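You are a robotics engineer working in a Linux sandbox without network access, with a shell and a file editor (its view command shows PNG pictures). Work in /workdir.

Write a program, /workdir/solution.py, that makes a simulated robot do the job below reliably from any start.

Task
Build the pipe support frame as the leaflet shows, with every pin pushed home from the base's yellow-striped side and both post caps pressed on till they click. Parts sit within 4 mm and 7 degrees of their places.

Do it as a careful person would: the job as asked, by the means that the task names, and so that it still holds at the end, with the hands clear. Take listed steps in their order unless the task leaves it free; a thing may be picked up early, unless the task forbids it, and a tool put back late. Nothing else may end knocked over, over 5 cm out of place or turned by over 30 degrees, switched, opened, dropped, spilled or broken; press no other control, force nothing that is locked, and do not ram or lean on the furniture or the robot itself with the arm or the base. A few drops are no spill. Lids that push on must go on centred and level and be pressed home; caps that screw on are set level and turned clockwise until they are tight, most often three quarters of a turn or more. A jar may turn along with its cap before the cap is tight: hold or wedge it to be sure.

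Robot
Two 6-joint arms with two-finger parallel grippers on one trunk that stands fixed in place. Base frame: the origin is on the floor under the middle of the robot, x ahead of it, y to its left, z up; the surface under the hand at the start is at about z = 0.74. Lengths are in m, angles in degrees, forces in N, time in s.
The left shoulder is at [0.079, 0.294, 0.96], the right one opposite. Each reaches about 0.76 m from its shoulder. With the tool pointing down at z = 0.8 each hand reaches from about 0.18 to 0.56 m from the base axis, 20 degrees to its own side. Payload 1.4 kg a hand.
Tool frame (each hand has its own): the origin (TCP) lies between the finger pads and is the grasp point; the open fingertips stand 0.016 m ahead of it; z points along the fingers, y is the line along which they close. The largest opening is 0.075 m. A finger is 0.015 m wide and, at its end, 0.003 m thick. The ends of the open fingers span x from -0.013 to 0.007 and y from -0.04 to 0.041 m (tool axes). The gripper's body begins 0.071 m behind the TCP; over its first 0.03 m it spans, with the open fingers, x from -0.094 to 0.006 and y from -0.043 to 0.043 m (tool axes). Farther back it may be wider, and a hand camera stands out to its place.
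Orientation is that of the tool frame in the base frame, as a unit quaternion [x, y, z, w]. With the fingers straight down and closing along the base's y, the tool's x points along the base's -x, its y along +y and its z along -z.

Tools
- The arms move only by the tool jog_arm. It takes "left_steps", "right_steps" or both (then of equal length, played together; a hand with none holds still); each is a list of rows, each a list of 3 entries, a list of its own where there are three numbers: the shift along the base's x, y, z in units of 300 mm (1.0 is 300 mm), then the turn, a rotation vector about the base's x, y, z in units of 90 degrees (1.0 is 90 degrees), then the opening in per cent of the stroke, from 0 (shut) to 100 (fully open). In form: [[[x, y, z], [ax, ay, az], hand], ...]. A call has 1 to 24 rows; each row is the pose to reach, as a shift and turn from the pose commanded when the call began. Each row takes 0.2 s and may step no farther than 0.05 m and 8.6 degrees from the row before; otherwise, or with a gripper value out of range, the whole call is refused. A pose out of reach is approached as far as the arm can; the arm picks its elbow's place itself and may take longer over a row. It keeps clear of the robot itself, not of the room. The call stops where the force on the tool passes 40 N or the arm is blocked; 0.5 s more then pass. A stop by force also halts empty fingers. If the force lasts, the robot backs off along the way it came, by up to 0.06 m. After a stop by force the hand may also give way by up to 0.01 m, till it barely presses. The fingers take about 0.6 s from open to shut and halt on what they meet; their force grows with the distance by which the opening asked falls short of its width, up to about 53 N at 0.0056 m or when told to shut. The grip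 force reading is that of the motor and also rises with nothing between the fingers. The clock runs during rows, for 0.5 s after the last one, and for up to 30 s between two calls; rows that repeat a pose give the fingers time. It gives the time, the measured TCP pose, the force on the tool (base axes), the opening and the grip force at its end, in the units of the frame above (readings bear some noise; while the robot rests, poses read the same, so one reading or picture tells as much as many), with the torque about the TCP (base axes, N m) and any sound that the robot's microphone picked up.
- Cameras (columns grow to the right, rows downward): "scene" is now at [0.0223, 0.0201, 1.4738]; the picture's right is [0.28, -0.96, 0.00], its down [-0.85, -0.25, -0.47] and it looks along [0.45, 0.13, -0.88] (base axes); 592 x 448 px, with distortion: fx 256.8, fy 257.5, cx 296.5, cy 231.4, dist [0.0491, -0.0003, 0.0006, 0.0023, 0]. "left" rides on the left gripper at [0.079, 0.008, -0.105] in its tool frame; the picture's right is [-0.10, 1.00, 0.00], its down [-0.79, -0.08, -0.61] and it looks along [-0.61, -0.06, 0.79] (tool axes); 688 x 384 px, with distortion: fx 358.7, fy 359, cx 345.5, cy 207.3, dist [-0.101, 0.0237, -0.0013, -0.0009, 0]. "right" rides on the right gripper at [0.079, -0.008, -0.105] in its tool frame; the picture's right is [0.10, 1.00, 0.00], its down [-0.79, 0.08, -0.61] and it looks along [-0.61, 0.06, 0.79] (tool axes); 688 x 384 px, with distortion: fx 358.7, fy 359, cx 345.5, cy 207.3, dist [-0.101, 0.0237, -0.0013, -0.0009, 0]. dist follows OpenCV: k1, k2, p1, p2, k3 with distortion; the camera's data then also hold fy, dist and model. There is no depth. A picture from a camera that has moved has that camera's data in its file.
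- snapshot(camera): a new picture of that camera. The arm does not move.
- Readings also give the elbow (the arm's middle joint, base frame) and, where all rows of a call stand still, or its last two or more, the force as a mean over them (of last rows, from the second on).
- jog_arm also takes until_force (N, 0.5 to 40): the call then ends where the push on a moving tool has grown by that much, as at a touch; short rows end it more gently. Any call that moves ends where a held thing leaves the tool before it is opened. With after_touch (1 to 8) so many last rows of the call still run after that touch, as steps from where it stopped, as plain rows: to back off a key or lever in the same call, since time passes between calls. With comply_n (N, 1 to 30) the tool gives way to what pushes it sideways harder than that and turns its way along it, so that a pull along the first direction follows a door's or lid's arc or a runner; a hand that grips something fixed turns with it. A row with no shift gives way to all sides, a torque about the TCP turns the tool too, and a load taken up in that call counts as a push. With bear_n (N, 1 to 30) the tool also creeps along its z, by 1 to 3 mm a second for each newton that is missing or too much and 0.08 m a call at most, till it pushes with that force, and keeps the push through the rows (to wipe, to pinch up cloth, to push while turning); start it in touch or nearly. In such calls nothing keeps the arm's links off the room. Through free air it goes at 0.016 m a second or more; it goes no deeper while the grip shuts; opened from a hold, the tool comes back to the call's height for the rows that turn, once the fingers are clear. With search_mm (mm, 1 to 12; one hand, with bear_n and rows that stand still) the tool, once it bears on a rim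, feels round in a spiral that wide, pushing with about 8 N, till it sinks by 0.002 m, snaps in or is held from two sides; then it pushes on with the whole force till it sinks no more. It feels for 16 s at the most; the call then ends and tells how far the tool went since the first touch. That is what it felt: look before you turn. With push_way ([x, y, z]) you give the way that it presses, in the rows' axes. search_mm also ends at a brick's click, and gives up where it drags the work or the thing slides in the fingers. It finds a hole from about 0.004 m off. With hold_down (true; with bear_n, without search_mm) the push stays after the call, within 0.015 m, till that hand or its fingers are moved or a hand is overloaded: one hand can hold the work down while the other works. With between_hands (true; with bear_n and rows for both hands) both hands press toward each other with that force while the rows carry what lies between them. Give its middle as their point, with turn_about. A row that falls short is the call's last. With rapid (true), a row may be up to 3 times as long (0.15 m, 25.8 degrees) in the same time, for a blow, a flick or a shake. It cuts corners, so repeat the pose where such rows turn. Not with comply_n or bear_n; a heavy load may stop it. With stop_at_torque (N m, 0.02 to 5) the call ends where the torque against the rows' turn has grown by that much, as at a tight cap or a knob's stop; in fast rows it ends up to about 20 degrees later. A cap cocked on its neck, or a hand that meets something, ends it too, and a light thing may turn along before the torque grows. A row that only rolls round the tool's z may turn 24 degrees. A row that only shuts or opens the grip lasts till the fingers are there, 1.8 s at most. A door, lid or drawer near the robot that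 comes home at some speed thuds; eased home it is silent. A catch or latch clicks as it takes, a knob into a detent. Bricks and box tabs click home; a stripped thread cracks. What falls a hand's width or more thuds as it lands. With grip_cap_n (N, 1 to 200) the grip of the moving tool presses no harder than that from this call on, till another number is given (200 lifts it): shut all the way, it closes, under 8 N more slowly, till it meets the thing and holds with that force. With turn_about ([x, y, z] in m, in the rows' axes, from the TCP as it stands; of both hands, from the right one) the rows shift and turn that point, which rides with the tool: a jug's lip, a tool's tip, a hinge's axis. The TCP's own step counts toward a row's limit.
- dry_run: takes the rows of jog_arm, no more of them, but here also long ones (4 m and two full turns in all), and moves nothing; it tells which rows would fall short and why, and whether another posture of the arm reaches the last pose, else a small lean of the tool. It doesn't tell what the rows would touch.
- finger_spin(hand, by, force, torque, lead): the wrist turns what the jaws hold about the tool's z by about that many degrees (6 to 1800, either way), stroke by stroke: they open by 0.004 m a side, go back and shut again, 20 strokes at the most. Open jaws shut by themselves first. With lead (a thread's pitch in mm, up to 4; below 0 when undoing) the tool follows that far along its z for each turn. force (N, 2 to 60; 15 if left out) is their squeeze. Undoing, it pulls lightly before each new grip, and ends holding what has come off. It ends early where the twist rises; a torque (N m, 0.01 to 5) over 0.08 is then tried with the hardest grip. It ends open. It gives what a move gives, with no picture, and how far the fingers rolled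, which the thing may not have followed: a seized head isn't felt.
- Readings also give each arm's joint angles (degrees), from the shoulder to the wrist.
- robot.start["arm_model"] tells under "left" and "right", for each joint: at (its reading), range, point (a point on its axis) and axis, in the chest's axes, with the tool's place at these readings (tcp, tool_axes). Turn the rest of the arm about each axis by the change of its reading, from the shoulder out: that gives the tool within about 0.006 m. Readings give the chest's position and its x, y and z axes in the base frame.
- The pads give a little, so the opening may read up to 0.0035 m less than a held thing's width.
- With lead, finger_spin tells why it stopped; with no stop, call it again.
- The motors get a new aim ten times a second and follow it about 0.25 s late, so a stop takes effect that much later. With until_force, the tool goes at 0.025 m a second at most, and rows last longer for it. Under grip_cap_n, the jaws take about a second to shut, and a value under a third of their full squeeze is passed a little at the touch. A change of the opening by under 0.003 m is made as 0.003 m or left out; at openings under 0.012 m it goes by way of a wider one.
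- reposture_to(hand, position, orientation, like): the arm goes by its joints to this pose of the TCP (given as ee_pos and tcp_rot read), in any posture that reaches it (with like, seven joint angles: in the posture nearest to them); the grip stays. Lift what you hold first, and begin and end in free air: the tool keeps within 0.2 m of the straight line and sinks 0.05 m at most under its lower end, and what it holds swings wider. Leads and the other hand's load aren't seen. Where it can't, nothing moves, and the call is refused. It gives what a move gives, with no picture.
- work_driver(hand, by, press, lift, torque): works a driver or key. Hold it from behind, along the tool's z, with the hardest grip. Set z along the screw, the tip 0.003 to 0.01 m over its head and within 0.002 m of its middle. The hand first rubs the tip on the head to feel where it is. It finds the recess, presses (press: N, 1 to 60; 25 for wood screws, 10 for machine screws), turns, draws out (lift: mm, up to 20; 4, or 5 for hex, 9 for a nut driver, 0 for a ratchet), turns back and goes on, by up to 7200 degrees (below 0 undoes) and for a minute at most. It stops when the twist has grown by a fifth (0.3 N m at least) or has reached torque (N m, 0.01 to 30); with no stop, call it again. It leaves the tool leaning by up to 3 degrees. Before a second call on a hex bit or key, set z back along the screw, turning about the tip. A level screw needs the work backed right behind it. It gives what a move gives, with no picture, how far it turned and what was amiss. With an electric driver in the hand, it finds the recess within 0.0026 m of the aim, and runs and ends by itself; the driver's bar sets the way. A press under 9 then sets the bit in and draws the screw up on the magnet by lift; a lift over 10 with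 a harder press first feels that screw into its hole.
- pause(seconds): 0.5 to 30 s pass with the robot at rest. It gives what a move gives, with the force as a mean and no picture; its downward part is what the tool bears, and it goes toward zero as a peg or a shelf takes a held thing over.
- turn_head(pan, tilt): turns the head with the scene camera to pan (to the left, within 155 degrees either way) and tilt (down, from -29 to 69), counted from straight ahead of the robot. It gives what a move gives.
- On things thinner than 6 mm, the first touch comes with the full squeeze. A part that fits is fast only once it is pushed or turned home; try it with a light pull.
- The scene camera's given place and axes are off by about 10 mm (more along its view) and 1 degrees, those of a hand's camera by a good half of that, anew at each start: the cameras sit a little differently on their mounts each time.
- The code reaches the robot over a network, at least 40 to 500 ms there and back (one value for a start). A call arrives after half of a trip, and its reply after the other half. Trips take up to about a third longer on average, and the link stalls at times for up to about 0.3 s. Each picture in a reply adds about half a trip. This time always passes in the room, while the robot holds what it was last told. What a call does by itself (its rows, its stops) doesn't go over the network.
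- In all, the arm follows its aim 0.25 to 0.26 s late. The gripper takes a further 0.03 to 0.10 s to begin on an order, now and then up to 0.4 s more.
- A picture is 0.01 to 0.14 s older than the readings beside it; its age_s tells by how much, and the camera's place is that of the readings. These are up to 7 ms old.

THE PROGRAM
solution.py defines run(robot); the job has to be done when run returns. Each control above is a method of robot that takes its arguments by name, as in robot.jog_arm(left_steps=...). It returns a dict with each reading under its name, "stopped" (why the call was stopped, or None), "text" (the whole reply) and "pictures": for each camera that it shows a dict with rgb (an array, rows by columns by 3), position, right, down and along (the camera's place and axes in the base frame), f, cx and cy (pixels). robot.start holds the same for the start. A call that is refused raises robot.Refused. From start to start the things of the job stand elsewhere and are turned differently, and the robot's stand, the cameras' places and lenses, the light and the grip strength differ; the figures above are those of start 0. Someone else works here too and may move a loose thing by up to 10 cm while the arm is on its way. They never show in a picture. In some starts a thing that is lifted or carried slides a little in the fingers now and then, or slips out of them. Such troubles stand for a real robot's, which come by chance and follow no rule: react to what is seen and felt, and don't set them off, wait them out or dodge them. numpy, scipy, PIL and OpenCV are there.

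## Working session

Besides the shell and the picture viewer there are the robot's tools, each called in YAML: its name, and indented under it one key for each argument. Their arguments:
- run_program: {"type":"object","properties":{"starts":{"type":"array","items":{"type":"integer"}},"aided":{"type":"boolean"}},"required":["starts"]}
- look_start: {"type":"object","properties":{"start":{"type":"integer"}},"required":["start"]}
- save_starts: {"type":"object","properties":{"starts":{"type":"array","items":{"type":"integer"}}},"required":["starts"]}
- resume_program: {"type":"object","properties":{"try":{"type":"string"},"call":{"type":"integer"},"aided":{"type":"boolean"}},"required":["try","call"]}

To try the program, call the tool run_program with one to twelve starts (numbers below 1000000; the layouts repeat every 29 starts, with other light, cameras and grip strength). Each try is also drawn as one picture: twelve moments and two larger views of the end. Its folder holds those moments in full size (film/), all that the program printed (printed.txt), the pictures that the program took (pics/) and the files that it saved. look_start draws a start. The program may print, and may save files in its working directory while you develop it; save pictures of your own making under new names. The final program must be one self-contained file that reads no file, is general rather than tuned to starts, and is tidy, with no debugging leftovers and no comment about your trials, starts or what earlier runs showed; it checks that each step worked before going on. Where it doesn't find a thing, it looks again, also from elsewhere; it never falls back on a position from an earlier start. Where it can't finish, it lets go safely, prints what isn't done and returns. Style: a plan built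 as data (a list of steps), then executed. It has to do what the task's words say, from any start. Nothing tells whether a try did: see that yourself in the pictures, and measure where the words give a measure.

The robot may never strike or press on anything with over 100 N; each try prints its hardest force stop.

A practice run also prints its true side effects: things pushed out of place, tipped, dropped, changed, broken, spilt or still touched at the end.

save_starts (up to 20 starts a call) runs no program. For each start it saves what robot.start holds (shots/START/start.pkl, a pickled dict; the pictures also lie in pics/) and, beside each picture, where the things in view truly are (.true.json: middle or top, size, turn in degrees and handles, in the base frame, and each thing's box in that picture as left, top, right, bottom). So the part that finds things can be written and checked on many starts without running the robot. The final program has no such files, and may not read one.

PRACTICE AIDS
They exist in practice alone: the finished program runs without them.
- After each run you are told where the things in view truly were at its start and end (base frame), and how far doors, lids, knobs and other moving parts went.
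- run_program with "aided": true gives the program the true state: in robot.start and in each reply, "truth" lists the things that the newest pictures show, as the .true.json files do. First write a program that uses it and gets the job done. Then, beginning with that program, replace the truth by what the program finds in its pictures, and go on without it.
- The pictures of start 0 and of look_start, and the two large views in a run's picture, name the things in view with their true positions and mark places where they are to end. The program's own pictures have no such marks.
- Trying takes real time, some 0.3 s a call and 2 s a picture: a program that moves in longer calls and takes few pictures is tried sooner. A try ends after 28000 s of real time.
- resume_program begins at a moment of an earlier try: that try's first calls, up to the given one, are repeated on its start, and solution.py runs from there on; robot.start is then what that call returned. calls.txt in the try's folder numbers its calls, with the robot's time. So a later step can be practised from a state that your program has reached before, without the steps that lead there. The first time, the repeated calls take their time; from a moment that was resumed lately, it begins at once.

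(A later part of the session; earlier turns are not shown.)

View /workdir/view/a.png

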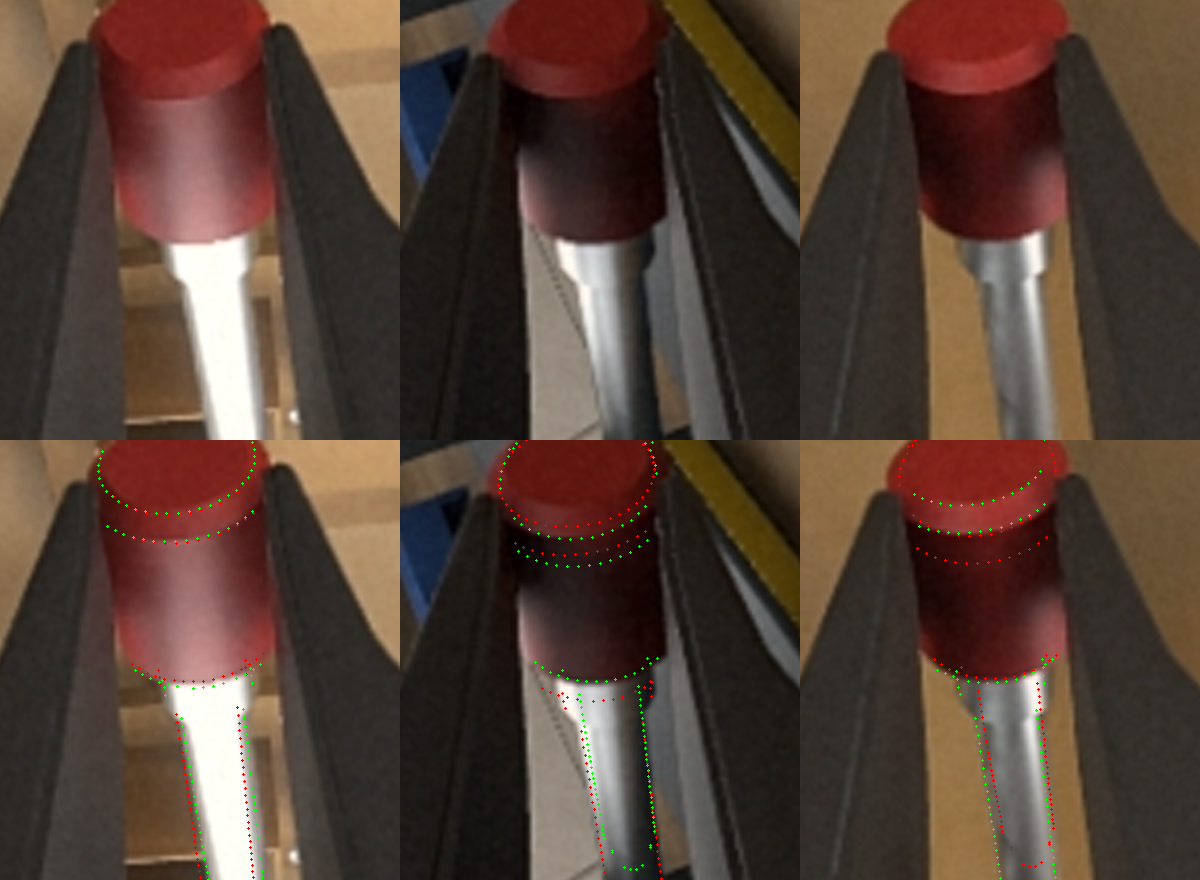

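run_program:
  starts: [432,433,434,435,436,437,438,439,440,441,442,443]

```text
start 432: the program ran to its end; ended at 1684 s after 1094 calls; force stops 0; side effects: none; picture: runs/054_start432/film.png
truly, at the start (base frame, m): frame base middle [0.375, 0.03, 0.768], turned -86.0 degrees; frame post middle [0.609, 0.331, 0.835], turned -19.0 degrees; frame pin middle [0.388, 0.382, 0.763], turned -90.0 degrees; frame pin middle [0.388, 0.33, 0.763], turned -90.0 degrees; frame pin middle [0.388, 0.278, 0.763], turned -90.0 degrees; frame crossbar middle [0.279, 0.324, 0.755], turned -93.0 degrees; pipe cradle middle [0.665, 0.334, 0.755], turned -91.0 degrees; frame post middle [0.654, -0.233, 0.835], turned -3.0 degrees; frame pin middle [0.388, -0.218, 0.763], turned -90.0 degrees; frame pin middle [0.388, -0.27, 0.763], turned -90.0 degrees; frame pin middle [0.388, -0.322, 0.763], turned -90.0 degrees; frame crossbar middle [0.276, -0.281, 0.755], turned -100.0 degrees; pipe cradle middle [0.631, -0.291, 0.755], turned 176.0 degrees; post cap middle [0.569, 0.015, 0.751], turned 1.0 degrees; post cap middle [0.554, -0.342, 0.751], turned 34.0 degrees
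truly, at the end (base frame, m): frame base middle [0.442, 0.062, 0.768], turned -98.0 degrees; frame post middle [0.456, 0.161, 0.847], turned -8.0 degrees; frame pin middle [0.421, -0.036, 0.816], turned -100.0 degrees; frame pin middle [0.415, -0.036, 0.782], turned -99.0 degrees; frame pin middle [0.443, 0.162, 0.781], turned -100.0 degrees; frame crossbar middle [0.442, 0.062, 0.836], turned -98.0 degrees; pipe cradle middle [0.443, 0.062, 0.924], turned 83.0 degrees; frame post middle [0.428, -0.037, 0.847], turned 81.0 degrees; frame pin middle [0.449, 0.161, 0.816], turned -98.0 degrees; frame pin middle [0.449, 0.162, 0.886], turned -100.0 degrees; frame pin middle [0.42, -0.037, 0.886], turned -99.0 degrees; frame crossbar middle [0.442, 0.062, 0.906], turned -98.0 degrees; pipe cradle middle [0.443, 0.062, 0.854], turned 82.0 degrees; post cap middle [0.456, 0.161, 0.945], turned -8.0 degrees; post cap middle [0.428, -0.037, 0.945], turned 81.0 degrees; lock bolt middle [0.312, 0.594, 0.772], turned -90.0 degrees
[1094] The frame is built.
cpu 144 calls 1094

start 433: the program ran to its end; ended at 1743 s after 1012 calls; force stops 0; side effects: none; picture: runs/054_start433/film.png
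truly, at the start (base frame, m): frame base middle [0.527, 0.061, 0.768], turned -77.0 degrees; frame post middle [0.524, 0.42, 0.835], turned -166.0 degrees; frame pin middle [0.438, 0.432, 0.763], turned -90.0 degrees; frame pin middle [0.438, 0.38, 0.763], turned -90.0 degrees; frame pin middle [0.438, 0.328, 0.763], turned -90.0 degrees; frame crossbar middle [0.307, 0.361, 0.755], turned -99.0 degrees; pipe cradle middle [0.471, 0.253, 0.755], turned 108.0 degrees; frame post middle [0.399, 0.072, 0.835], turned -45.0 degrees; frame pin middle [0.438, -0.168, 0.763], turned -90.0 degrees; frame pin middle [0.438, -0.22, 0.763], turned -90.0 degrees; frame pin middle [0.438, -0.272, 0.763], turned -90.0 degrees; frame crossbar middle [0.337, -0.195, 0.755], turned 82.0 degrees; pipe cradle middle [0.597, -0.306, 0.755], turned -48.0 degrees; post cap middle [0.652, 0.437, 0.751], turned -125.0 degrees; post cap middle [0.42, -0.327, 0.751], turned -86.0 degrees
truly, at the end (base frame, m): frame base middle [0.444, 0.108, 0.768], turned -98.0 degrees; frame post middle [0.458, 0.207, 0.847], turned 172.0 degrees; frame pin middle [0.45, 0.208, 0.886], turned -98.0 degrees; frame pin middle [0.45, 0.208, 0.816], turned -98.0 degrees; frame pin middle [0.445, 0.208, 0.782], turned -98.0 degrees; frame crossbar middle [0.445, 0.108, 0.836], turned -98.0 degrees; pipe cradle middle [0.446, 0.107, 0.924], turned 82.0 degrees; frame post middle [0.431, 0.008, 0.847], turned -8.0 degrees; frame pin middle [0.419, 0.01, 0.782], turned -95.0 degrees; frame pin middle [0.424, 0.009, 0.886], turned -97.0 degrees; frame pin middle [0.424, 0.009, 0.816], turned -97.0 degrees; frame crossbar middle [0.445, 0.107, 0.906], turned 82.0 degrees; pipe cradle middle [0.446, 0.108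, 0.854], turned 82.0 degrees; post cap middle [0.458, 0.207, 0.945], turned -97.0 degrees; post cap middle [0.431, 0.008, 0.945], turned -8.0 degrees; lock bolt middle [0.362, 0.644, 0.772], turned -90.0 degrees
[179] left post: stopped in row 4 (left hand): the held thing left the tool;
[788] cradle on the upper crossbar: the left hand can't reach
[1012] The frame is built.
cpu 137 calls 1012

start 434: the program ran to its end; ended at 1780 s after 1199 calls; force stops 0; side effects: none; picture: runs/054_start434/film.png
truly, at the start (base frame, m): frame base middle [0.449, -0.049, 0.768], turned -87.0 degrees; frame post middle [0.528, 0.381, 0.835], turned 81.0 degrees; frame pin middle [0.338, 0.332, 0.763], turned -90.0 degrees; frame pin middle [0.338, 0.28, 0.763], turned -90.0 degrees; frame pin middle [0.338, 0.228, 0.763], turned -90.0 degrees; frame crossbar middle [0.222, 0.147, 0.755], turned -83.0 degrees; pipe cradle middle [0.199, 0.385, 0.755], turned 143.0 degrees; frame post middle [0.344, -0.181, 0.835], turned -74.0 degrees; frame pin middle [0.338, -0.268, 0.763], turned -90.0 degrees; frame pin middle [0.338, -0.32, 0.763], turned -90.0 degrees; frame pin middle [0.338, -0.372, 0.763], turned -90.0 degrees; frame crossbar middle [0.203, -0.318, 0.755], turned -96.0 degrees; pipe cradle middle [0.328, -0.056, 0.755], turned -5.0 degrees; post cap middle [0.355, 0.456, 0.751], turned -109.0 degrees; post cap middle [0.504, -0.326, 0.751], turned -3.0 degrees; leaflet middle [0.668, 0.087, 0.873], turned -84.0 degrees
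truly, at the end (base frame, m): frame base middle [0.444, -0.05, 0.768], turned -83.0 degrees; frame post middle [0.456, -0.149, 0.847], turned 7.0 degrees; frame pin middle [0.424, 0.049, 0.886], turned -84.0 degrees; frame pin middle [0.424, 0.048, 0.816], turned -81.0 degrees; frame pin middle [0.419, 0.048, 0.782], turned -90.0 degrees; frame crossbar middle [0.444, -0.05, 0.906], turned -83.0 degrees; pipe cradle middle [0.446, -0.05, 0.924], turned -83.0 degrees; frame post middle [0.431, 0.049, 0.847], turned -83.0 degrees; frame pin middle [0.443, -0.15, 0.781], turned -75.0 degrees; frame pin middle [0.449, -0.149, 0.816], turned -83.0 degrees; frame pin middle [0.449, -0.15, 0.886], turned -83.0 degrees; frame crossbar middle [0.444, -0.05, 0.836], turned 97.0 degrees; pipe cradle middle [0.445, -0.051, 0.854], turned -83.0 degrees; post cap middle [0.431, 0.049, 0.945], turned -173.0 degrees; post cap middle [0.456, -0.149, 0.945], turned 7.0 degrees; lock bolt middle [0.262, 0.544, 0.772], turned -90.0 degrees
[542] lower crossbar: the right hand can't reach
[571] lower crossbar: a bar isn't where it was
[1014] cap on the left post: the left hand can't reach
[1199] The frame is built.
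cpu 153 calls 1199

start 435: the program ran to its end; ended at 2276 s after 1192 calls; force stops 0; side effects: none; picture: runs/054_start435/film.png
truly, at the start (base frame, m): frame base middle [0.395, 0.111, 0.768], turned -85.0 degrees; frame post middle [0.61, 0.325, 0.835], turned -10.0 degrees; frame pin middle [0.338, 0.432, 0.763], turned -90.0 degrees; frame pin middle [0.338, 0.38, 0.763], turned -90.0 degrees; frame pin middle [0.338, 0.328, 0.763], turned -90.0 degrees; frame crossbar middle [0.22, 0.391, 0.755], turned -92.0 degrees; pipe cradle middle [0.5, 0.008, 0.755], turned -98.0 degrees; frame post middle [0.277, 0.049, 0.835], turned -22.0 degrees; frame pin middle [0.338, -0.168, 0.763], turned -90.0 degrees; frame pin middle [0.338, -0.22, 0.763], turned -90.0 degrees; frame pin middle [0.338, -0.272, 0.763], turned -90.0 degrees; frame crossbar middle [0.192, -0.169, 0.755], turned -87.0 degrees; pipe cradle middle [0.494, -0.285, 0.755], turned 135.0 degrees; post cap middle [0.512, 0.415, 0.751], turned 144.0 degrees; post cap middle [0.291, -0.072, 0.751], turned 92.0 degrees; leaflet middle [0.689, 0.051, 0.873], turned -99.0 degrees
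truly, at the end (base frame, m): frame base middle [0.446, 0.111, 0.768], turned -98.0 degrees; frame post middle [0.458, 0.21, 0.847], turned -8.0 degrees; frame pin middle [0.451, 0.211, 0.886], turned -98.0 degrees; frame pin middle [0.425, 0.013, 0.886], turned -96.0 degrees; frame pin middle [0.451, 0.211, 0.816], turned -99.0 degrees; frame crossbar middle [0.445, 0.111, 0.836], turned -98.0 degrees; pipe cradle middle [0.446, 0.11, 0.924], turned -98.0 degrees; frame post middle [0.432, 0.012, 0.847], turned 172.0 degrees; frame pin middle [0.421, 0.014, 0.782], turned -91.0 degrees; frame pin middle [0.446, 0.212, 0.781], turned -95.0 degrees; frame pin middle [0.425, 0.013, 0.816], turned -98.0 degrees; frame crossbar middle [0.445, 0.111, 0.906], turned 82.0 degrees; pipe cradle middle [0.446, 0.111, 0.854], turned 81.0 degrees; post cap middle [0.458, 0.21, 0.945], turned 172.0 degrees; post cap middle [0.432, 0.012, 0.945], turned 172.0 degrees; lock bolt middle [0.262, 0.644, 0.772], turned -90.0 degrees
[107] set the base: a cradle isn't where it was
[1192] The frame is built.
cpu 224 calls 1192

start 436: the program ran to its end; ended at 1566 s after 1027 calls; force stops 0; side effects: none; picture: runs/054_start436/film.png
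truly, at the start (base frame, m): frame base middle [0.417, -0.109, 0.768], turned -158.0 degrees; frame post middle [0.427, 0.079, 0.835], turned 35.0 degrees; frame pin middle [0.388, 0.282, 0.763], turned -90.0 degrees; frame pin middle [0.388, 0.23, 0.763], turned -90.0 degrees; frame pin middle [0.388, 0.178, 0.763], turned -90.0 degrees; frame crossbar middle [0.282, 0.24, 0.755], turned -98.0 degrees; pipe cradle middle [0.539, 0.371, 0.755], turned -119.0 degrees; frame post middle [0.614, -0.356, 0.835], turned 147.0 degrees; frame pin middle [0.388, -0.318, 0.763], turned -90.0 degrees; frame pin middle [0.388, -0.37, 0.763], turned -90.0 degrees; frame pin middle [0.388, -0.422, 0.763], turned -90.0 degrees; frame crossbar middle [0.272, -0.376, 0.755], turned -90.0 degrees; pipe cradle middle [0.538, -0.418, 0.755], turned 120.0 degrees; post cap middle [0.332, 0.037, 0.751], turned 132.0 degrees; post cap middle [0.61, -0.42, 0.751], turned 115.0 degrees; leaflet middle [0.715, 0.032, 0.873], turned -83.0 degrees
truly, at the end (base frame, m): frame base middle [0.434, -0.103, 0.768], turned -84.0 degrees; frame post middle [0.424, -0.004, 0.847], turned 96.0 degrees; frame pin middle [0.417, -0.004, 0.886], turned -86.0 degrees; frame pin middle [0.416, -0.005, 0.816], turned -84.0 degrees; frame pin middle [0.412, -0.005, 0.782], turned -86.0 degrees; frame crossbar middle [0.434, -0.103, 0.906], turned -85.0 degrees; pipe cradle middle [0.434, -0.102, 0.924], turned 96.0 degrees; frame post middle [0.443, -0.203, 0.847], turned -174.0 degrees; frame pin middle [0.431, -0.205, 0.782], turned -76.0 degrees; frame pin middle [0.436, -0.203, 0.886], turned -84.0 degrees; frame pin middle [0.436, -0.204, 0.816], turned -84.0 degrees; frame crossbar middle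 [0.434, -0.103, 0.836], turned 96.0 degrees; pipe cradle middle [0.435, -0.103, 0.854], turned 96.0 degrees; post cap middle [0.424, -0.004, 0.945], turned -84.0 degrees; post cap middle [0.443, -0.203, 0.945], turned -174.0 degrees; lock bolt middle [0.312, 0.494, 0.772], turned -90.0 degrees
[859] cap on the left post: a cap isn't where it was
[1027] The frame is built.
cpu 145 calls 1027

start 437: the program ran to its end; ended at 1450 s after 1001 calls; force stops 0; side effects: none; picture: runs/054_start437/film.png
truly, at the start (base frame, m): frame base middle [0.401, -0.056, 0.768], turned -172.0 degrees; frame post middle [0.261, 0.175, 0.835], turned 101.0 degrees; frame pin middle [0.388, 0.282, 0.763], turned -90.0 degrees; frame pin middle [0.388, 0.23, 0.763], turned -90.0 degrees; frame pin middle [0.388, 0.178, 0.763], turned -90.0 degrees; frame crossbar middle [0.428, 0.083, 0.755], turned -167.0 degrees; pipe cradle middle [0.497, 0.425, 0.755], turned -54.0 degrees; frame post middle [0.485, -0.458, 0.835], turned 26.0 degrees; frame pin middle [0.388, -0.318, 0.763], turned -90.0 degrees; frame pin middle [0.388, -0.37, 0.763], turned -90.0 degrees; frame pin middle [0.388, -0.422, 0.763], turned -90.0 degrees; frame crossbar middle [0.275, -0.385, 0.755], turned -103.0 degrees; pipe cradle middle [0.684, -0.269, 0.755], turned 26.0 degrees; post cap middle [0.58, 0.269, 0.751], turned -116.0 degrees; post cap middle [0.396, -0.206, 0.751], turned 180.0 degrees; leaflet middle [0.687, 0.0, 0.873], turned -84.0 degrees
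truly, at the end (base frame, m): frame base middle [0.442, -0.104, 0.768], turned -83.0 degrees; frame post middle [0.43, -0.005, 0.847], turned 97.0 degrees; frame pin middle [0.448, -0.205, 0.886], turned -82.0 degrees; frame pin middle [0.423, -0.005, 0.886], turned -83.0 degrees; frame pin middle [0.422, -0.005, 0.816], turned -83.0 degrees; frame crossbar middle [0.442, -0.104, 0.906], turned -83.0 degrees; pipe cradle middle [0.443, -0.105, 0.854], turned -83.0 degrees; frame post middle [0.455, -0.203, 0.847], turned 7.0 degrees; frame pin middle [0.418, -0.007, 0.782], turned -73.0 degrees; frame pin middle [0.442, -0.205, 0.782], turned -82.0 degrees; frame pin middle [0.447, -0.204, 0.816], turned -83.0 degrees; frame crossbar middle [0.443, -0.105, 0.836], turned 97.0 degrees; pipe cradle middle [0.443, -0.104, 0.924], turned 98.0 degrees; post cap middle [0.455, -0.203, 0.945], turned -82.0 degrees; post cap middle [0.43, -0.005, 0.945], turned -172.0 degrees; lock bolt middle [0.312, 0.494, 0.772], turned -90.0 degrees
[874] cap on the right post: a cap isn't where it was
[1001] The frame is built.
cpu 140 calls 1001

start 438: the program ran to its end; ended at 3555 s after 2856 calls; force stops 0; side effects: none; picture: runs/054_start438/film.png
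truly, at the start (base frame, m): frame base middle [0.396, -0.061, 0.768], turned -177.0 degrees; frame post middle [0.406, 0.112, 0.835], turned -54.0 degrees; frame pin middle [0.338, 0.282, 0.763], turned -90.0 degrees; frame pin middle [0.338, 0.23, 0.763], turned -90.0 degrees; frame pin middle [0.338, 0.178, 0.763], turned -90.0 degrees; frame crossbar middle [0.213, 0.237, 0.755], turned -104.0 degrees; pipe cradle middle [0.56, 0.385, 0.755], turned 43.0 degrees; frame post middle [0.497, -0.392, 0.835], turned -138.0 degrees; frame pin middle [0.338, -0.318, 0.763], turned -90.0 degrees; frame pin middle [0.338, -0.37, 0.763], turned -90.0 degrees; frame pin middle [0.338, -0.422, 0.763], turned -90.0 degrees; frame crossbar middle [0.212, -0.317, 0.755], turned -90.0 degrees; pipe cradle middle [0.632, -0.382, 0.755], turned 155.0 degrees; post cap middle [0.599, 0.209, 0.751], turned 120.0 degrees; post cap middle [0.514, -0.163, 0.751], turned 118.0 degrees; leaflet middle [0.674, -0.085, 0.873], turned -95.0 degrees
truly, at the end (base frame, m): frame base middle [0.454, -0.104, 0.768], turned -82.0 degrees; frame post middle [0.44, -0.005, 0.847], turned -172.0 degrees; frame pin middle [0.338, 0.282, 0.763], turned -90.0 degrees; frame pin middle [0.426, -0.007, 0.781], turned -89.0 degrees; frame pin middle [0.432, -0.007, 0.817], turned -90.0 degrees; frame crossbar middle [0.213, 0.237, 0.755], turned -104.0 degrees; pipe cradle middle [0.56, 0.385, 0.755], turned 43.0 degrees; frame post middle [0.468, -0.203, 0.847], turned -82.0 degrees; frame pin middle [0.338, -0.318, 0.763], turned -90.0 degrees; frame pin middle [0.46, -0.204, 0.817], turned -74.0 degrees; frame pin middle [0.455, -0.205, 0.782], turned -74.0 degrees; frame crossbar middle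 [0.275, -0.118, 0.755], turned 90.0 degrees; pipe cradle middle [0.632, -0.382, 0.755], turned 155.0 degrees; post cap middle [0.599, 0.209, 0.751], turned 120.0 degrees; post cap middle [0.553, -0.335, 0.751], turned 135.0 degrees; lock bolt middle [0.262, 0.494, 0.772], turned -90.0 degrees
[568] lower crossbar: a bar isn't where it was
[905] lower crossbar: the bar doesn't go in
[2856] Not done: lower crossbar; cradle on the lower crossbar; pin a
cpu 407 calls 2856

start 439: the program ran to its end; ended at 1611 s after 1066 calls; force stops 0; side effects: none; picture: runs/054_start439/film.png
truly, at the start (base frame, m): frame base middle [0.453, 0.024, 0.768], turned -125.0 degrees; frame post middle [0.426, 0.203, 0.835], turned 171.0 degrees; frame pin middle [0.388, 0.382, 0.763], turned -90.0 degrees; frame pin middle [0.388, 0.33, 0.763], turned -90.0 degrees; frame pin middle [0.388, 0.278, 0.763], turned -90.0 degrees; frame crossbar middle [0.257, 0.221, 0.755], turned -85.0 degrees; pipe cradle middle [0.586, 0.355, 0.755], turned -30.0 degrees; frame post middle [0.472, -0.158, 0.835], turned 65.0 degrees; frame pin middle [0.388, -0.218, 0.763], turned -90.0 degrees; frame pin middle [0.388, -0.27, 0.763], turned -90.0 degrees; frame pin middle [0.388, -0.322, 0.763], turned -90.0 degrees; frame crossbar middle [0.251, -0.204, 0.755], turned -97.0 degrees; pipe cradle middle [0.469, -0.4, 0.755], turned -113.0 degrees; post cap middle [0.508, 0.359, 0.751], turned -25.0 degrees; post cap middle [0.308, -0.374, 0.751], turned -152.0 degrees
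truly, at the end (base frame, m): frame base middle [0.448, 0.061, 0.768], turned -97.0 degrees; frame post middle [0.46, 0.16, 0.847], turned -7.0 degrees; frame pin middle [0.453, 0.161, 0.816], turned -98.0 degrees; frame pin middle [0.428, -0.038, 0.816], turned -97.0 degrees; frame pin middle [0.447, 0.161, 0.781], turned -98.0 degrees; frame crossbar middle [0.449, 0.061, 0.836], turned 83.0 degrees; pipe cradle middle [0.449, 0.061, 0.854], turned -97.0 degrees; frame post middle [0.436, -0.038, 0.847], turned -7.0 degrees; frame pin middle [0.453, 0.161, 0.886], turned -99.0 degrees; frame pin middle [0.428, -0.037, 0.886], turned -97.0 degrees; frame pin middle [0.424, -0.036, 0.782], turned -95.0 degrees; frame crossbar middle [0.448, 0.061, 0.906], turned -97.0 degrees; pipe cradle middle [0.45, 0.061, 0.924], turned -98.0 degrees; post cap middle [0.46, 0.16, 0.945], turned -7.0 degrees; post cap middle [0.436, -0.038, 0.945], turned -97.0 degrees; lock bolt middle [0.312, 0.594, 0.772], turned -90.0 degrees
[530] lower crossbar: a bar isn't where it was
[1066] The frame is built.
cpu 154 calls 1066

start 440: the program ran to its end; ended at 1662 s after 1227 calls; force stops 0; side effects: none; picture: runs/054_start440/film.png
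truly, at the start (base frame, m): frame base middle [0.371, 0.042, 0.768], turned -88.0 degrees; frame post middle [0.253, -0.049, 0.835], turned 22.0 degrees; frame pin middle [0.338, 0.382, 0.763], turned -90.0 degrees; frame pin middle [0.338, 0.33, 0.763], turned -90.0 degrees; frame pin middle [0.338, 0.278, 0.763], turned -90.0 degrees; frame crossbar middle [0.212, 0.308, 0.755], turned -82.0 degrees; pipe cradle middle [0.484, 0.444, 0.755], turned -131.0 degrees; frame post middle [0.51, -0.056, 0.835], turned -84.0 degrees; frame pin middle [0.338, -0.218, 0.763], turned -90.0 degrees; frame pin middle [0.338, -0.27, 0.763], turned -90.0 degrees; frame pin middle [0.338, -0.322, 0.763], turned -90.0 degrees; frame crossbar middle [0.215, -0.23, 0.755], turned -84.0 degrees; pipe cradle middle [0.605, -0.357, 0.755], turned -59.0 degrees; post cap middle [0.576, 0.376, 0.751], turned 32.0 degrees; post cap middle [0.438, -0.297, 0.751], turned 160.0 degrees; leaflet middle [0.69, 0.106, 0.873], turned -96.0 degrees
truly, at the end (base frame, m): frame base middle [0.444, 0.061, 0.768], turned -99.0 degrees; frame post middle [0.459, 0.16, 0.847], turned -9.0 degrees; frame pin middle [0.421, -0.036, 0.886], turned -100.0 degrees; frame pin middle [0.452, 0.161, 0.886], turned -100.0 degrees; frame pin middle [0.451, 0.161, 0.816], turned -98.0 degrees; frame crossbar middle [0.444, 0.062, 0.836], turned 81.0 degrees; pipe cradle middle [0.445, 0.061, 0.854], turned -99.0 degrees; frame post middle [0.428, -0.038, 0.847], turned -99.0 degrees; frame pin middle [0.446, 0.162, 0.782], turned -92.0 degrees; frame pin middle [0.421, -0.037, 0.816], turned -98.0 degrees; frame pin middle [0.416, -0.036, 0.782], turned -90.0 degrees; frame crossbar middle [0.444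, 0.061, 0.906], turned 81.0 degrees; pipe cradle middle [0.444, 0.06, 0.924], turned 81.0 degrees; post cap middle [0.459, 0.16, 0.945], turned -9.0 degrees; post cap middle [0.428, -0.038, 0.945], turned 171.0 degrees; lock bolt middle [0.262, 0.594, 0.772], turned -90.0 degrees
[1227] The frame is built.
cpu 139 calls 1227

start 441: the program ran to its end; ended at 1388 s after 1044 calls; force stops 0; side effects: none; picture: runs/054_start441/film.png
truly, at the start (base frame, m): frame base middle [0.434, -0.081, 0.768], turned -99.0 degrees; frame post middle [0.547, 0.02, 0.835], turned 37.0 degrees; frame pin middle [0.388, 0.282, 0.763], turned -90.0 degrees; frame pin middle [0.388, 0.23, 0.763], turned -90.0 degrees; frame pin middle [0.388, 0.178, 0.763], turned -90.0 degrees; frame crossbar middle [0.248, 0.097, 0.755], turned -99.0 degrees; pipe cradle middle [0.544, 0.277, 0.755], turned 2.0 degrees; frame post middle [0.554, -0.187, 0.835], turned 140.0 degrees; frame pin middle [0.388, -0.318, 0.763], turned -90.0 degrees; frame pin middle [0.388, -0.37, 0.763], turned -90.0 degrees; frame pin middle [0.388, -0.422, 0.763], turned -90.0 degrees; frame crossbar middle [0.264, -0.356, 0.755], turned -74.0 degrees; pipe cradle middle [0.443, -0.494, 0.755], turned 2.0 degrees; post cap middle [0.607, 0.156, 0.751], turned 178.0 degrees; post cap middle [0.607, -0.358, 0.751], turned -89.0 degrees; lock bolt middle [0.312, 0.494, 0.772], turned -90.0 degrees
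truly, at the end (base frame, m): frame base middle [0.432, -0.101, 0.768], turned -82.0 degrees; frame post middle [0.417, -0.002, 0.847], turned 98.0 degrees; frame pin middle [0.41, -0.003, 0.886], turned -83.0 degrees; frame pin middle [0.439, -0.201, 0.816], turned -83.0 degrees; frame pin middle [0.44, -0.202, 0.886], turned -82.0 degrees; frame crossbar middle [0.432, -0.102, 0.906], turned -82.0 degrees; pipe cradle middle [0.433, -0.102, 0.924], turned -82.0 degrees; frame post middle [0.447, -0.2, 0.847], turned -172.0 degrees; frame pin middle [0.434, -0.202, 0.782], turned -81.0 degrees; frame pin middle [0.41, -0.003, 0.816], turned -81.0 degrees; frame pin middle [0.405, -0.004, 0.782], turned -79.0 degrees; frame crossbar middle [0.432, -0.102, 0.836], turned -82.0 degrees; pipe cradle middle [0.433, -0.101, 0.854], turned 99.0 degrees; post cap middle [0.417, -0.002, 0.945], turned -172.0 degrees; post cap middle [0.447, -0.2, 0.945], turned -81.0 degrees; lock bolt middle [0.312, 0.494, 0.772], turned -90.0 degrees
[1044] The frame is built.
cpu 164 calls 1044

start 442: the program ran to its end; ended at 1334 s after 986 calls; force stops 0; side effects: none; picture: runs/054_start442/film.png
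truly, at the start (base frame, m): frame base middle [0.504, 0.014, 0.768], turned 134.0 degrees; frame post middle [0.519, 0.473, 0.835], turned 145.0 degrees; frame pin middle [0.438, 0.332, 0.763], turned -90.0 degrees; frame pin middle [0.438, 0.28, 0.763], turned -90.0 degrees; frame pin middle [0.438, 0.228, 0.763], turned -90.0 degrees; frame crossbar middle [0.286, 0.287, 0.755], turned -92.0 degrees; pipe cradle middle [0.62, 0.375, 0.755], turned 131.0 degrees; frame post middle [0.577, -0.342, 0.835], turned 106.0 degrees; frame pin middle [0.438, -0.268, 0.763], turned -90.0 degrees; frame pin middle [0.438, -0.32, 0.763], turned -90.0 degrees; frame pin middle [0.438, -0.372, 0.763], turned -90.0 degrees; frame crossbar middle [0.405, -0.177, 0.755], turned 179.0 degrees; pipe cradle middle [0.537, -0.431, 0.755], turned 56.0 degrees; post cap middle [0.407, 0.429, 0.751], turned 152.0 degrees; post cap middle [0.594, -0.177, 0.751], turned -49.0 degrees
truly, at the end (base frame, m): frame base middle [0.446, -0.048, 0.768], turned -84.0 degrees; frame post middle [0.435, 0.051, 0.847], turned 96.0 degrees; frame pin middle [0.449, -0.149, 0.886], turned -84.0 degrees; frame pin middle [0.427, 0.05, 0.816], turned -84.0 degrees; frame pin middle [0.428, 0.051, 0.886], turned -84.0 degrees; frame crossbar middle [0.446, -0.049, 0.906], turned -84.0 degrees; pipe cradle middle [0.447, -0.049, 0.924], turned 96.0 degrees; frame post middle [0.456, -0.147, 0.847], turned 96.0 degrees; frame pin middle [0.423, 0.05, 0.782], turned -76.0 degrees; frame pin middle [0.443, -0.149, 0.782], turned -76.0 degrees; frame pin middle [0.448, -0.148, 0.816], turned -84.0 degrees; frame crossbar middle [0.446, -0.048, 0.836], turned 96.0 degrees; pipe cradle middle [0.447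, -0.048, 0.854], turned 96.0 degrees; post cap middle [0.435, 0.051, 0.945], turned 96.0 degrees; post cap middle [0.456, -0.147, 0.945], turned -85.0 degrees; lock bolt middle [0.362, 0.544, 0.772], turned -90.0 degrees
[986] The frame is built.
cpu 139 calls 986

start 443: the program ran to its end; ended at 1631 s after 933 calls; force stops 0; side effects: none; picture: runs/054_start443/film.png
truly, at the start (base frame, m): frame base middle [0.357, -0.011, 0.768], turned -107.0 degrees; frame post middle [0.629, 0.226, 0.835], turned -159.0 degrees; frame pin middle [0.338, 0.332, 0.763], turned -90.0 degrees; frame pin middle [0.338, 0.28, 0.763], turned -90.0 degrees; frame pin middle [0.338, 0.228, 0.763], turned -90.0 degrees; frame crossbar middle [0.22, 0.294, 0.755], turned -79.0 degrees; pipe cradle middle [0.426, 0.465, 0.755], turned -161.0 degrees; frame post middle [0.581, -0.376, 0.835], turned 105.0 degrees; frame pin middle [0.338, -0.268, 0.763], turned -90.0 degrees; frame pin middle [0.338, -0.32, 0.763], turned -90.0 degrees; frame pin middle [0.338, -0.372, 0.763], turned -90.0 degrees; frame crossbar middle [0.218, -0.312, 0.755], turned -79.0 degrees; pipe cradle middle [0.481, -0.419, 0.755], turned -145.0 degrees; post cap middle [0.317, 0.396, 0.751], turned -83.0 degrees; post cap middle [0.46, -0.336, 0.751], turned 93.0 degrees; leaflet middle [0.633, -0.121, 0.873], turned -89.0 degrees
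truly, at the end (base frame, m): frame base middle [0.441, -0.052, 0.768], turned -82.0 degrees; frame post middle [0.427, 0.047, 0.847], turned -172.0 degrees; frame pin middle [0.419, 0.046, 0.886], turned -83.0 degrees; frame pin middle [0.418, 0.046, 0.816], turned -83.0 degrees; frame pin middle [0.414, 0.045, 0.782], turned -88.0 degrees; frame crossbar middle [0.441, -0.052, 0.906], turned -82.0 degrees; pipe cradle middle [0.442, -0.053, 0.924], turned 99.0 degrees; frame post middle [0.455, -0.151, 0.847], turned 98.0 degrees; frame pin middle [0.446, -0.152, 0.816], turned -81.0 degrees; frame pin middle [0.443, -0.153, 0.782], turned -73.0 degrees; frame pin middle [0.448, -0.153, 0.886], turned -82.0 degrees; frame crossbar middle [0.441, -0.052, 0.836], turned 98.0 degrees; pipe cradle middle [0.442, -0.052, 0.854], turned -82.0 degrees; post cap middle [0.427, 0.047, 0.945], turned -172.0 degrees; post cap middle [0.455, -0.151, 0.945], turned 98.0 degrees; lock bolt middle [0.262, 0.544, 0.772], turned -90.0 degrees
[719] cradle on the upper crossbar: a cradle isn't where it was
[933] The frame is built.
cpu 173 calls 933
```

```bash
cd /workdir; ls runs/054_start438; tools/n 054_start438 540 700 all | cut -c1-130 | head -110; grep "probe ->" runs/054_start438/notes.txt | awk '{printf "%s:%s ", $1,$5}'
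```

```text
calls.txt
film
film.png
log.pkl
notes.txt
pics
printed.txt
solution.py
state_1223.pkl
state_1530.pkl
state_1869.pkl
state_2173.pkl
state_2501.pkl
state_2831.pkl
state_568.pkl
state_905.pkl
[554]   probe -> short -0.7 side [ 0.1 -1.   0.4]
[557] travel right [0.438, -0.282, 0.897]
[560]    fit 560 right base  n206 sup 0.78 sur 2.4 fr 0.9 [-1.3  1.6  0.1  0.1  0.1  0.5]
[560]    fit 560 right post  n247 sup 0.77 sur 3.4 fr 0.0 [ 0.  -0.1  0.8  0.2 -0.2  0.2]
[560]    fit 560 right pin  n145 sup 0.69 sur 5.0 fr 1.4 [-0.7  0.   0.8 -0.  -3.   0.1]
[560]    fit 560 right pin  n145 sup 0.69 sur 5.0 fr 1.4 [-0.7  0.   0.8 -0.  -3.   0.1]
[560]   inspect -> pin at 65 mm in the right post [0.5 0.3 2.8]
[560] mount ======== lower crossbar
[560] take right bar cost 4.3 hold 96 [15.  0. 18.] lean 12 twin 0 cant 2 way 0
[561] travel right [0.213, -0.318, 0.812]
[564]    fit 564 right bar  n190 sup 0.79 sur 1.4 fr 1.2 [ 1.5  0.4  0.3  0.  -0.1 -0. ]
[564]    fit 564 right bar  n190 sup 0.79 sur 1.4 fr 1.2 [ 1.5  0.4  0.3  0.  -0.1 -0. ]
[567]    fit 567 right bar  n195 sup 0.15 sur 3.3 fr 0.4 [-0.7 -1.  -0.5 -0.   0.  -0.1]
[568]    fit 568 right bar  n195 sup 0.18 sur 5.5 fr 1.4 [-1.1 -2.8 -0.1 -0.1  0.  -0.3]
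[568]    fit 568 right bar  n195 sup 0.18 sur 5.5 fr 1.4 [-1.1 -2.8 -0.1 -0.1  0.  -0.3]
[568]    fit 568 right bar  n174 sup 0.17 sur 1.5 fr 6.3 [-1.2 -2.7 -0.1 -0.   0.  -4.3]
[568] PRINT fit the lower crossbar: a bar isn't where it was
[569] travel right [0.16, -0.5, 1.0]
[573]   search 573 bar new none [0.836, 0.284, 0.74] y92 t0 n415 sup 0.28 sur 9 col 0.41 sh 1.00 no | [0.832, 0.292, 0.74] y88 t0 
[573] peer_at bar [0.204, -0.32, 0.741]
[574] travel right [0.203, -0.387, 0.953]
[576]    fit 576 right rack  n110 sup 0.64 sur 1.0 fr 0.0 [-0.2  0.3  0.6 -0.  -0.   0. ]
[576]    fit 576 right pin  n196 sup 0.76 sur 1.4 fr 0.0 [ 0.2  0.2  0.1 -0.  -0.1  0.3]
[576]    fit 576 right base  n84 sup 0.87 sur 4.0 fr 0.0 [-0.3 -1.3 -0.9 -0.1  0.  -0. ]
[576]    fit 576 right post  n69 sup 0.24 sur 1.8 fr 0.0 [ 0.5  0.3  0.1 -0.   0.1 -0.1]
[576]    fit 576 right holder  n203 sup 0.71 sur 4.8 fr 0.0 [ 0.   1.4 -0.3  0.  -0.   0.1]
[576]    fit 576 right cap  n64 sup 0.58 sur 7.5 fr 0.0 [-1.5 -1.7 -1.  -0.   0.1 -0.3]
[576]   search 576 bar old none [0.2, -0.4, 0.752] y84 t6 n160 sup 0.83 sur 9 col 1.00 sh 0.50 no | [0.2, -0.416, 0.752] y84 t6 n1
[576]   review bar [0.205, -0.32, 0.741] -1 -> -2 [0.15 0.78]
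[576]   search 576 bar new none [0.441, -0.438, 0.772] y90 t90 n153 sup 0.36 sur 17 col 0.50 sh 0.21 no | [0.456, -0.376, 0.752] y
[576] peer_at bar [0.205, -0.32, 0.741]
[576] travel right [0.198, -0.335, 0.964]
[579]    fit 579 right rack  n154 sup 0.63 sur 11.7 fr 0.0 [-1.7  0.2 -2.  -0.   0.1  0.2]
[579]    fit 579 right rack  n18 sup 0.00 sur 0.0 fr 0.0 [ 0.1 -0.   0.   0.  -0.  -0. ]
[579]    fit 579 right pin  n225 sup 0.82 sur 1.2 fr 0.0 [-0.4 -0.2 -0.2 -0.   0.1  0.1]
[579]    fit 579 right bar  n211 sup 0.81 sur 8.5 fr 0.0 [-1.2  2.8 -1.   0.   0.1  0.1]
[579]    fit 579 right holder  n22 sup 0.70 sur 0.9 fr 0.0 [ 0.2 -0.4  0.   0.  -0.  -0. ]
[579]   search 579 bar old FOUND c1 [0.208, -0.408, 0.752] y-90 t6 n229 sup 0.79 sur 2 col 1.00 sh 0.78 no | [0.177, -0.414, 0.76]
[579] mount ======== lower crossbar
[579] take right bar cost 9.5 hold 209 [35. 11. 15.] lean 90 twin 3 cant 0 way 0
[580] travel right [0.207, -0.457, 0.825]
[584]    fit 584 right bar  n136 sup 0.69 sur 0.8 fr 1.5 [-0.1 -0.2  0.7  0.1  0.4 -0.1]
[584]    fit 584 right bar  n136 sup 0.69 sur 0.8 fr 1.5 [-0.1 -0.2  0.7  0.1  0.4 -0.1]
[587]    fit 587 right bar  n123 sup 0.77 sur 3.8 fr 0.4 [ 0.5 -0.9  0.5  0.1  0.1 -0. ]
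[590]   pinch right 29.8
[593]    fit 593 right bar held n70 sup 0.83 sur 2.7 fr 1.0 [ 0.3 -1.3  0.1 -0.   0.2 -0.6]
[593]    fit 593 right bar held n70 sup 0.83 sur 2.7 fr 1.0 [ 0.3 -1.3  0.1 -0.   0.2 -0.6]
[593] set_down bar [0.215, -0.28, 0.76]
[593] travel right [0.23, -0.246, 0.798]
[598]    fit 598 right bar held n70 sup 0.60 sur 2.3 fr 0.0 [ 0.3 -0.8 -0.2 -0.  -0.2  0.3]
[598]   MOVED bar [ 2.7 -8.3  0.4 -1.4 -0.2  5.1]
[598]    fit 598 right bar held n81 sup 0.74 sur 3.1 fr 0.9 [ 0.  -0.9  0.2 -1.1 -0.2  0.7]
[608]   probe -> short -8.1 side [-3.6  0.6  0. ]
[613]    fit 613 right bar  n142 sup 0.65 sur 7.4 fr 2.4 [-4.8 -1.3  0.2 -0.2 -0.4  0.1]
[613]   MOVED bar [-5.1 -3.2  0.1 -0.2 -0.4 -0. ]
[613]    fit 613 right bar  n143 sup 0.73 sur 4.9 fr 3.3 [ 0.  -1.8 -0.  -0.2  0.  -0. ]
[613] take left bar cost 9.6 hold 202 [ 0. 11. 15.] lean 90 twin 3 cant 0 way 0
[613] travel right [0.16, -0.5, 1.0]
[616] travel left [0.23, -0.255, 0.814]
[621]    fit 621 left bar  n190 sup 0.62 sur 2.4 fr 2.2 [ 1.1 -1.3  0.5 -0.1  0.3  0. ]
[621]    fit 621 left bar  n190 sup 0.62 sur 2.4 fr 2.2 [ 1.1 -1.3  0.5 -0.1  0.3  0. ]
[624]    fit 624 left bar  n188 sup 0.59 sur 5.5 fr 0.7 [-0.7  0.4 -1.4  0.   0.1  0.2]
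[627]   pinch left 29.8
[630]    fit 630 left bar held n149 sup 0.58 sur 0.9 fr 2.8 [-0.4 -0.8 -0.1 -0.1 -0.   0.5]
[630]    fit 630 left bar held n149 sup 0.58 sur 0.9 fr 2.8 [-0.4 -0.8 -0.1 -0.1 -0.   0.5]
[630] travel left [0.433, -0.106, 0.969]
[634]    fit 634 left base  n91 sup 0.72 sur 13.5 fr 0.6 [ 3.7  1.3  1.9  0.3 -0.3 -0.2]
[634]    fit 634 left post  n169 sup 0.76 sur 0.7 fr 0.0 [-0.2 -0.2  0.3 -0.1  0.   0.1]
[634]    fit 634 left bar held n150 sup 0.55 sur 3.0 fr 0.5 [ 0.5  0.2  0.4  0.  -0.2  0.2]
[634]   MOVED bar [-4.7 -2.   0.5  0.1 -0.2 -1.3]
[634]    fit 634 left bar held n147 sup 0.72 sur 0.0 fr 3.2 [-0.  0.  0.  0.  0. -0.]
[637]    fit 637 left base  n95 sup 0.68 sur 9.2 fr 0.0 [ 1.1 -1.5 -0.5  0.  -0.1 -0.1]
[637]    fit 637 left post  n174 sup 0.77 sur 3.2 fr 0.0 [-0.3 -0.8  0.4 -0.  -0.1  0.1]
[637]    fit 637 left bar held n147 sup 0.68 sur 0.0 fr 0.5 [ 0.  0.  0. -0.  0.  0.]
[637]    fit 637 left bar held n147 sup 0.68 sur 0.0 fr 0.5 [ 0.  0.  0. -0.  0.  0.]
[637]   doubts_at_mouth -> [0.71 0.55]
[637] travel right [0.423, -0.03, 1.026]
[643]    fit 642 right post  n32 sup 0.75 sur 2.2 fr 0.8 [ 0.8  1.5 -0.2  0.  -0.  -0.2]
[643]    fit 643 left base  n97 sup 0.69 sur 1.8 fr 0.0 [ 0.4 -0.4 -0.3 -0.  -0.  -0. ]
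[643]    fit 643 left post  n176 sup 0.75 sur 2.4 fr 0.0 [-0.4 -0.5 -0.  -0.1 -0.   0.1]
[643]    fit 642 right bar held n131 sup 0.43 sur 18.0 fr 0.6 [ 0.1  1.9 -0.1  0.1 -0.5  0.9]
[643]    fit 643 left bar held n147 sup 0.65 sur 0.0 fr 0.4 [-0.  0.  0. -0.  0. -0.]
[643]    fit 642 right bar held n131 sup 0.43 sur 18.0 fr 0.6 [ 0.1  1.9 -0.1  0.1 -0.5  0.9]
[643]    fit 643 left bar held n147 sup 0.65 sur 0.0 fr 0.4 [-0.  0.  0. -0.  0. -0.]
[643]   doubts_at_mouth -> [0.64 0.48]
[643] travel right [0.426, -0.032, 1.026]
[646]    fit 645 right post  n33 sup 0.67 sur 2.2 fr 0.4 [ 0.2  1.3  0.1  0.  -0.  -0.1]
[646]    fit 646 left base  n102 sup 0.68 sur 1.1 fr 0.0 [ 0.1 -0.1 -0.3  0.1 -0.1 -0. ]
[646]    fit 646 left post  n174 sup 0.74 sur 1.1 fr 0.0 [-0.3 -0.2 -0.1 -0.  -0.   0.1]
[646]    fit 645 right bar held n129 sup 0.46 sur 12.8 fr 0.6 [-0.3  1.5 -0.4  0.  -0.5  0.6]
[646]    fit 646 left bar held n147 sup 0.66 sur 0.0 fr 0.4 [ 0. -0. -0. -0.  0. -0.]
[646]    fit 645 right bar held n129 sup 0.46 sur 12.8 fr 0.6 [-0.3  1.5 -0.4  0.  -0.5  0.6]
[646]    fit 646 left bar held n147 sup 0.66 sur 0.0 fr 0.4 [ 0. -0. -0. -0.  0. -0.]
[657]   probe -> short 124.6 side [-0.2  0.5 -0. ]
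[659]    fit 659 left base  n93 sup 0.71 sur 3.8 fr 0.0 [ 1.1  0.6  0.7  0.2 -0.1 -0. ]
[659]    fit 659 left post  n182 sup 0.78 sur 1.5 fr 0.0 [-0.6 -0.3  0.5 -0.1 -0.   0.1]
[659]    fit 659 left bar held n147 sup 0.65 sur 0.2 fr 2.6 [ 0.3 -0.  -0.   0.2  0.  -0.1]
[659]    fit 659 left bar held n147 sup 0.65 sur 0.2 fr 2.6 [ 0.3 -0.  -0.   0.2  0.  -0.1]
[660]    fit 660 left base  n103 sup 0.70 sur 0.8 fr 0.0 [ 0.3  0.1 -0.3  0.  -0.1  0. ]
[660]    fit 660 left post  n184 sup 0.79 sur 0.3 fr 0.0 [-0.1 -0.   0.2  0.  -0.  -0. ]
[660]    fit 660 left bar held n147 sup 0.65 sur 0.2 fr 0.5 [-0.1 -0.1  0.  -0.   0.   0.1]
[660]    fit 660 left bar held n147 sup 0.65 sur 0.2 fr 0.5 [-0.1 -0.1  0.  -0.   0.   0.1]
[660]   doubts_at_mouth -> [1.18 0.57]
[660] travel right [0.42, -0.029, 1.027]
[663]    fit 662 right post  n47 sup 0.76 sur 2.9 fr 1.0 [-1.   0.3 -0.6  0.1 -0.3 -0. ]
[663]    fit 663 left base  n101 sup 0.69 sur 1.3 fr 0.0 [ 0.1 -0.3 -0.3  0.  -0.  -0. ]
[663]    fit 663 left post  n185 sup 0.77 sur 1.4 fr 0.0 [-0.2 -0.3  0.2  0.  -0.1  0. ]
[663]    fit 662 right bar held n140 sup 0.49 sur 20.1 fr 0.7 [ 2.9  1.1  0.5  0.4 -0.3  1.2]
[663]    fit 663 left bar held n147 sup 0.66 sur 0.1 fr 0.4 [-0.  -0.1 -0.  -0.   0.   0. ]
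[663]    fit 662 right bar held n140 sup 0.49 sur 20.1 fr 0.7 [ 2.9  1.1  0.5  0.4 -0.3  1.2]
[101]:-0.4 [139]:-0.8 [234]:1.4 [279]:0.6 [324]:47.3 [344]:45.9 [372]:-3.2 [400]:1.6 [444]:0.2 [507]:-1.9 [554]:-0.7 [608]:-8.1 [657]:124.6 [673]:124.1 [691]:125.1 [710]:124.6 [736]:125.5 [757]:125.2 [774]:125.7 [791]:125.5 [808]:125.9 [827]:125.0 [845]:126.9 [862]:125.1 [886]:124.7 [904]:125.4 [922]:-6.8 [968]:126.7 [991]:125.0 [1006]:125.7 [1026]:126.0 [1041]:126.3 [1060]:125.3 [1078]:125.9 [1101]:125.1 [1116]:126.1 [1136]:126.3 [1155]:125.8 [1176]:126.9 [1194]:126.7 [1222]:125.0 [1240]:-5.7 [1286]:126.8 [1301]:126.8 [1320]:125.7 [1335]:126.8 [1350]:126.4 [1365]:126.4 [1380]:127.3 [1403]:126.3 [1418]:126.5 [1437]:126.9 [1456]:126.7 [1479]:125.5 [1502]:126.1 [1529]:127.0 [1547]:-3.8 [1593]:127.0 [1612]:126.3 [1635]:126.2 [1650]:126.2 [1669]:126.2 [1687]:126.5 [1710]:125.9 [1736]:126.7 [1759]:126.4 [1778]:126.5 [1801]:126.6 [1822]:127.0 [1845]:126.0 [1868]:125.7 [1886]:-4.3 [1934]:127.8 [1949]:127.1 [1964]:126.8 [1979]:127.0 [1994]:126.7 [2009]:127.5 [2024]:126.8 [2047]:126.4 [2062]:126.7 [2085]:126.9 [2108]:127.1 [2124]:127.8 [2147]:127.3 [2172]:125.8 [2189]:-4.1 [2236]:127.7 [2259]:125.9 [2274]:127.2 [2293]:127.2 [2316]:127.2 [2331]:126.4 [2346]:127.2 [2371]:127.0 [2386]:127.0 [2412]:127.7 [2435]:127.0 [2454]:126.5 [2477]:127.5 [2500]:127.1 [2517]:-3.0 [2566]:127.5 [2585]:126.8 [2608]:125.6 [2631]:127.6 [2654]:126.8 [2669]:127.7 [2684]:127.0 [2700]:127.1 [2717]:127.8 [2742]:127.4 [2765]:126.6 [2782]:128.0 [2808]:127.4 [2830]:126.4 [2847]:-3.2 
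```

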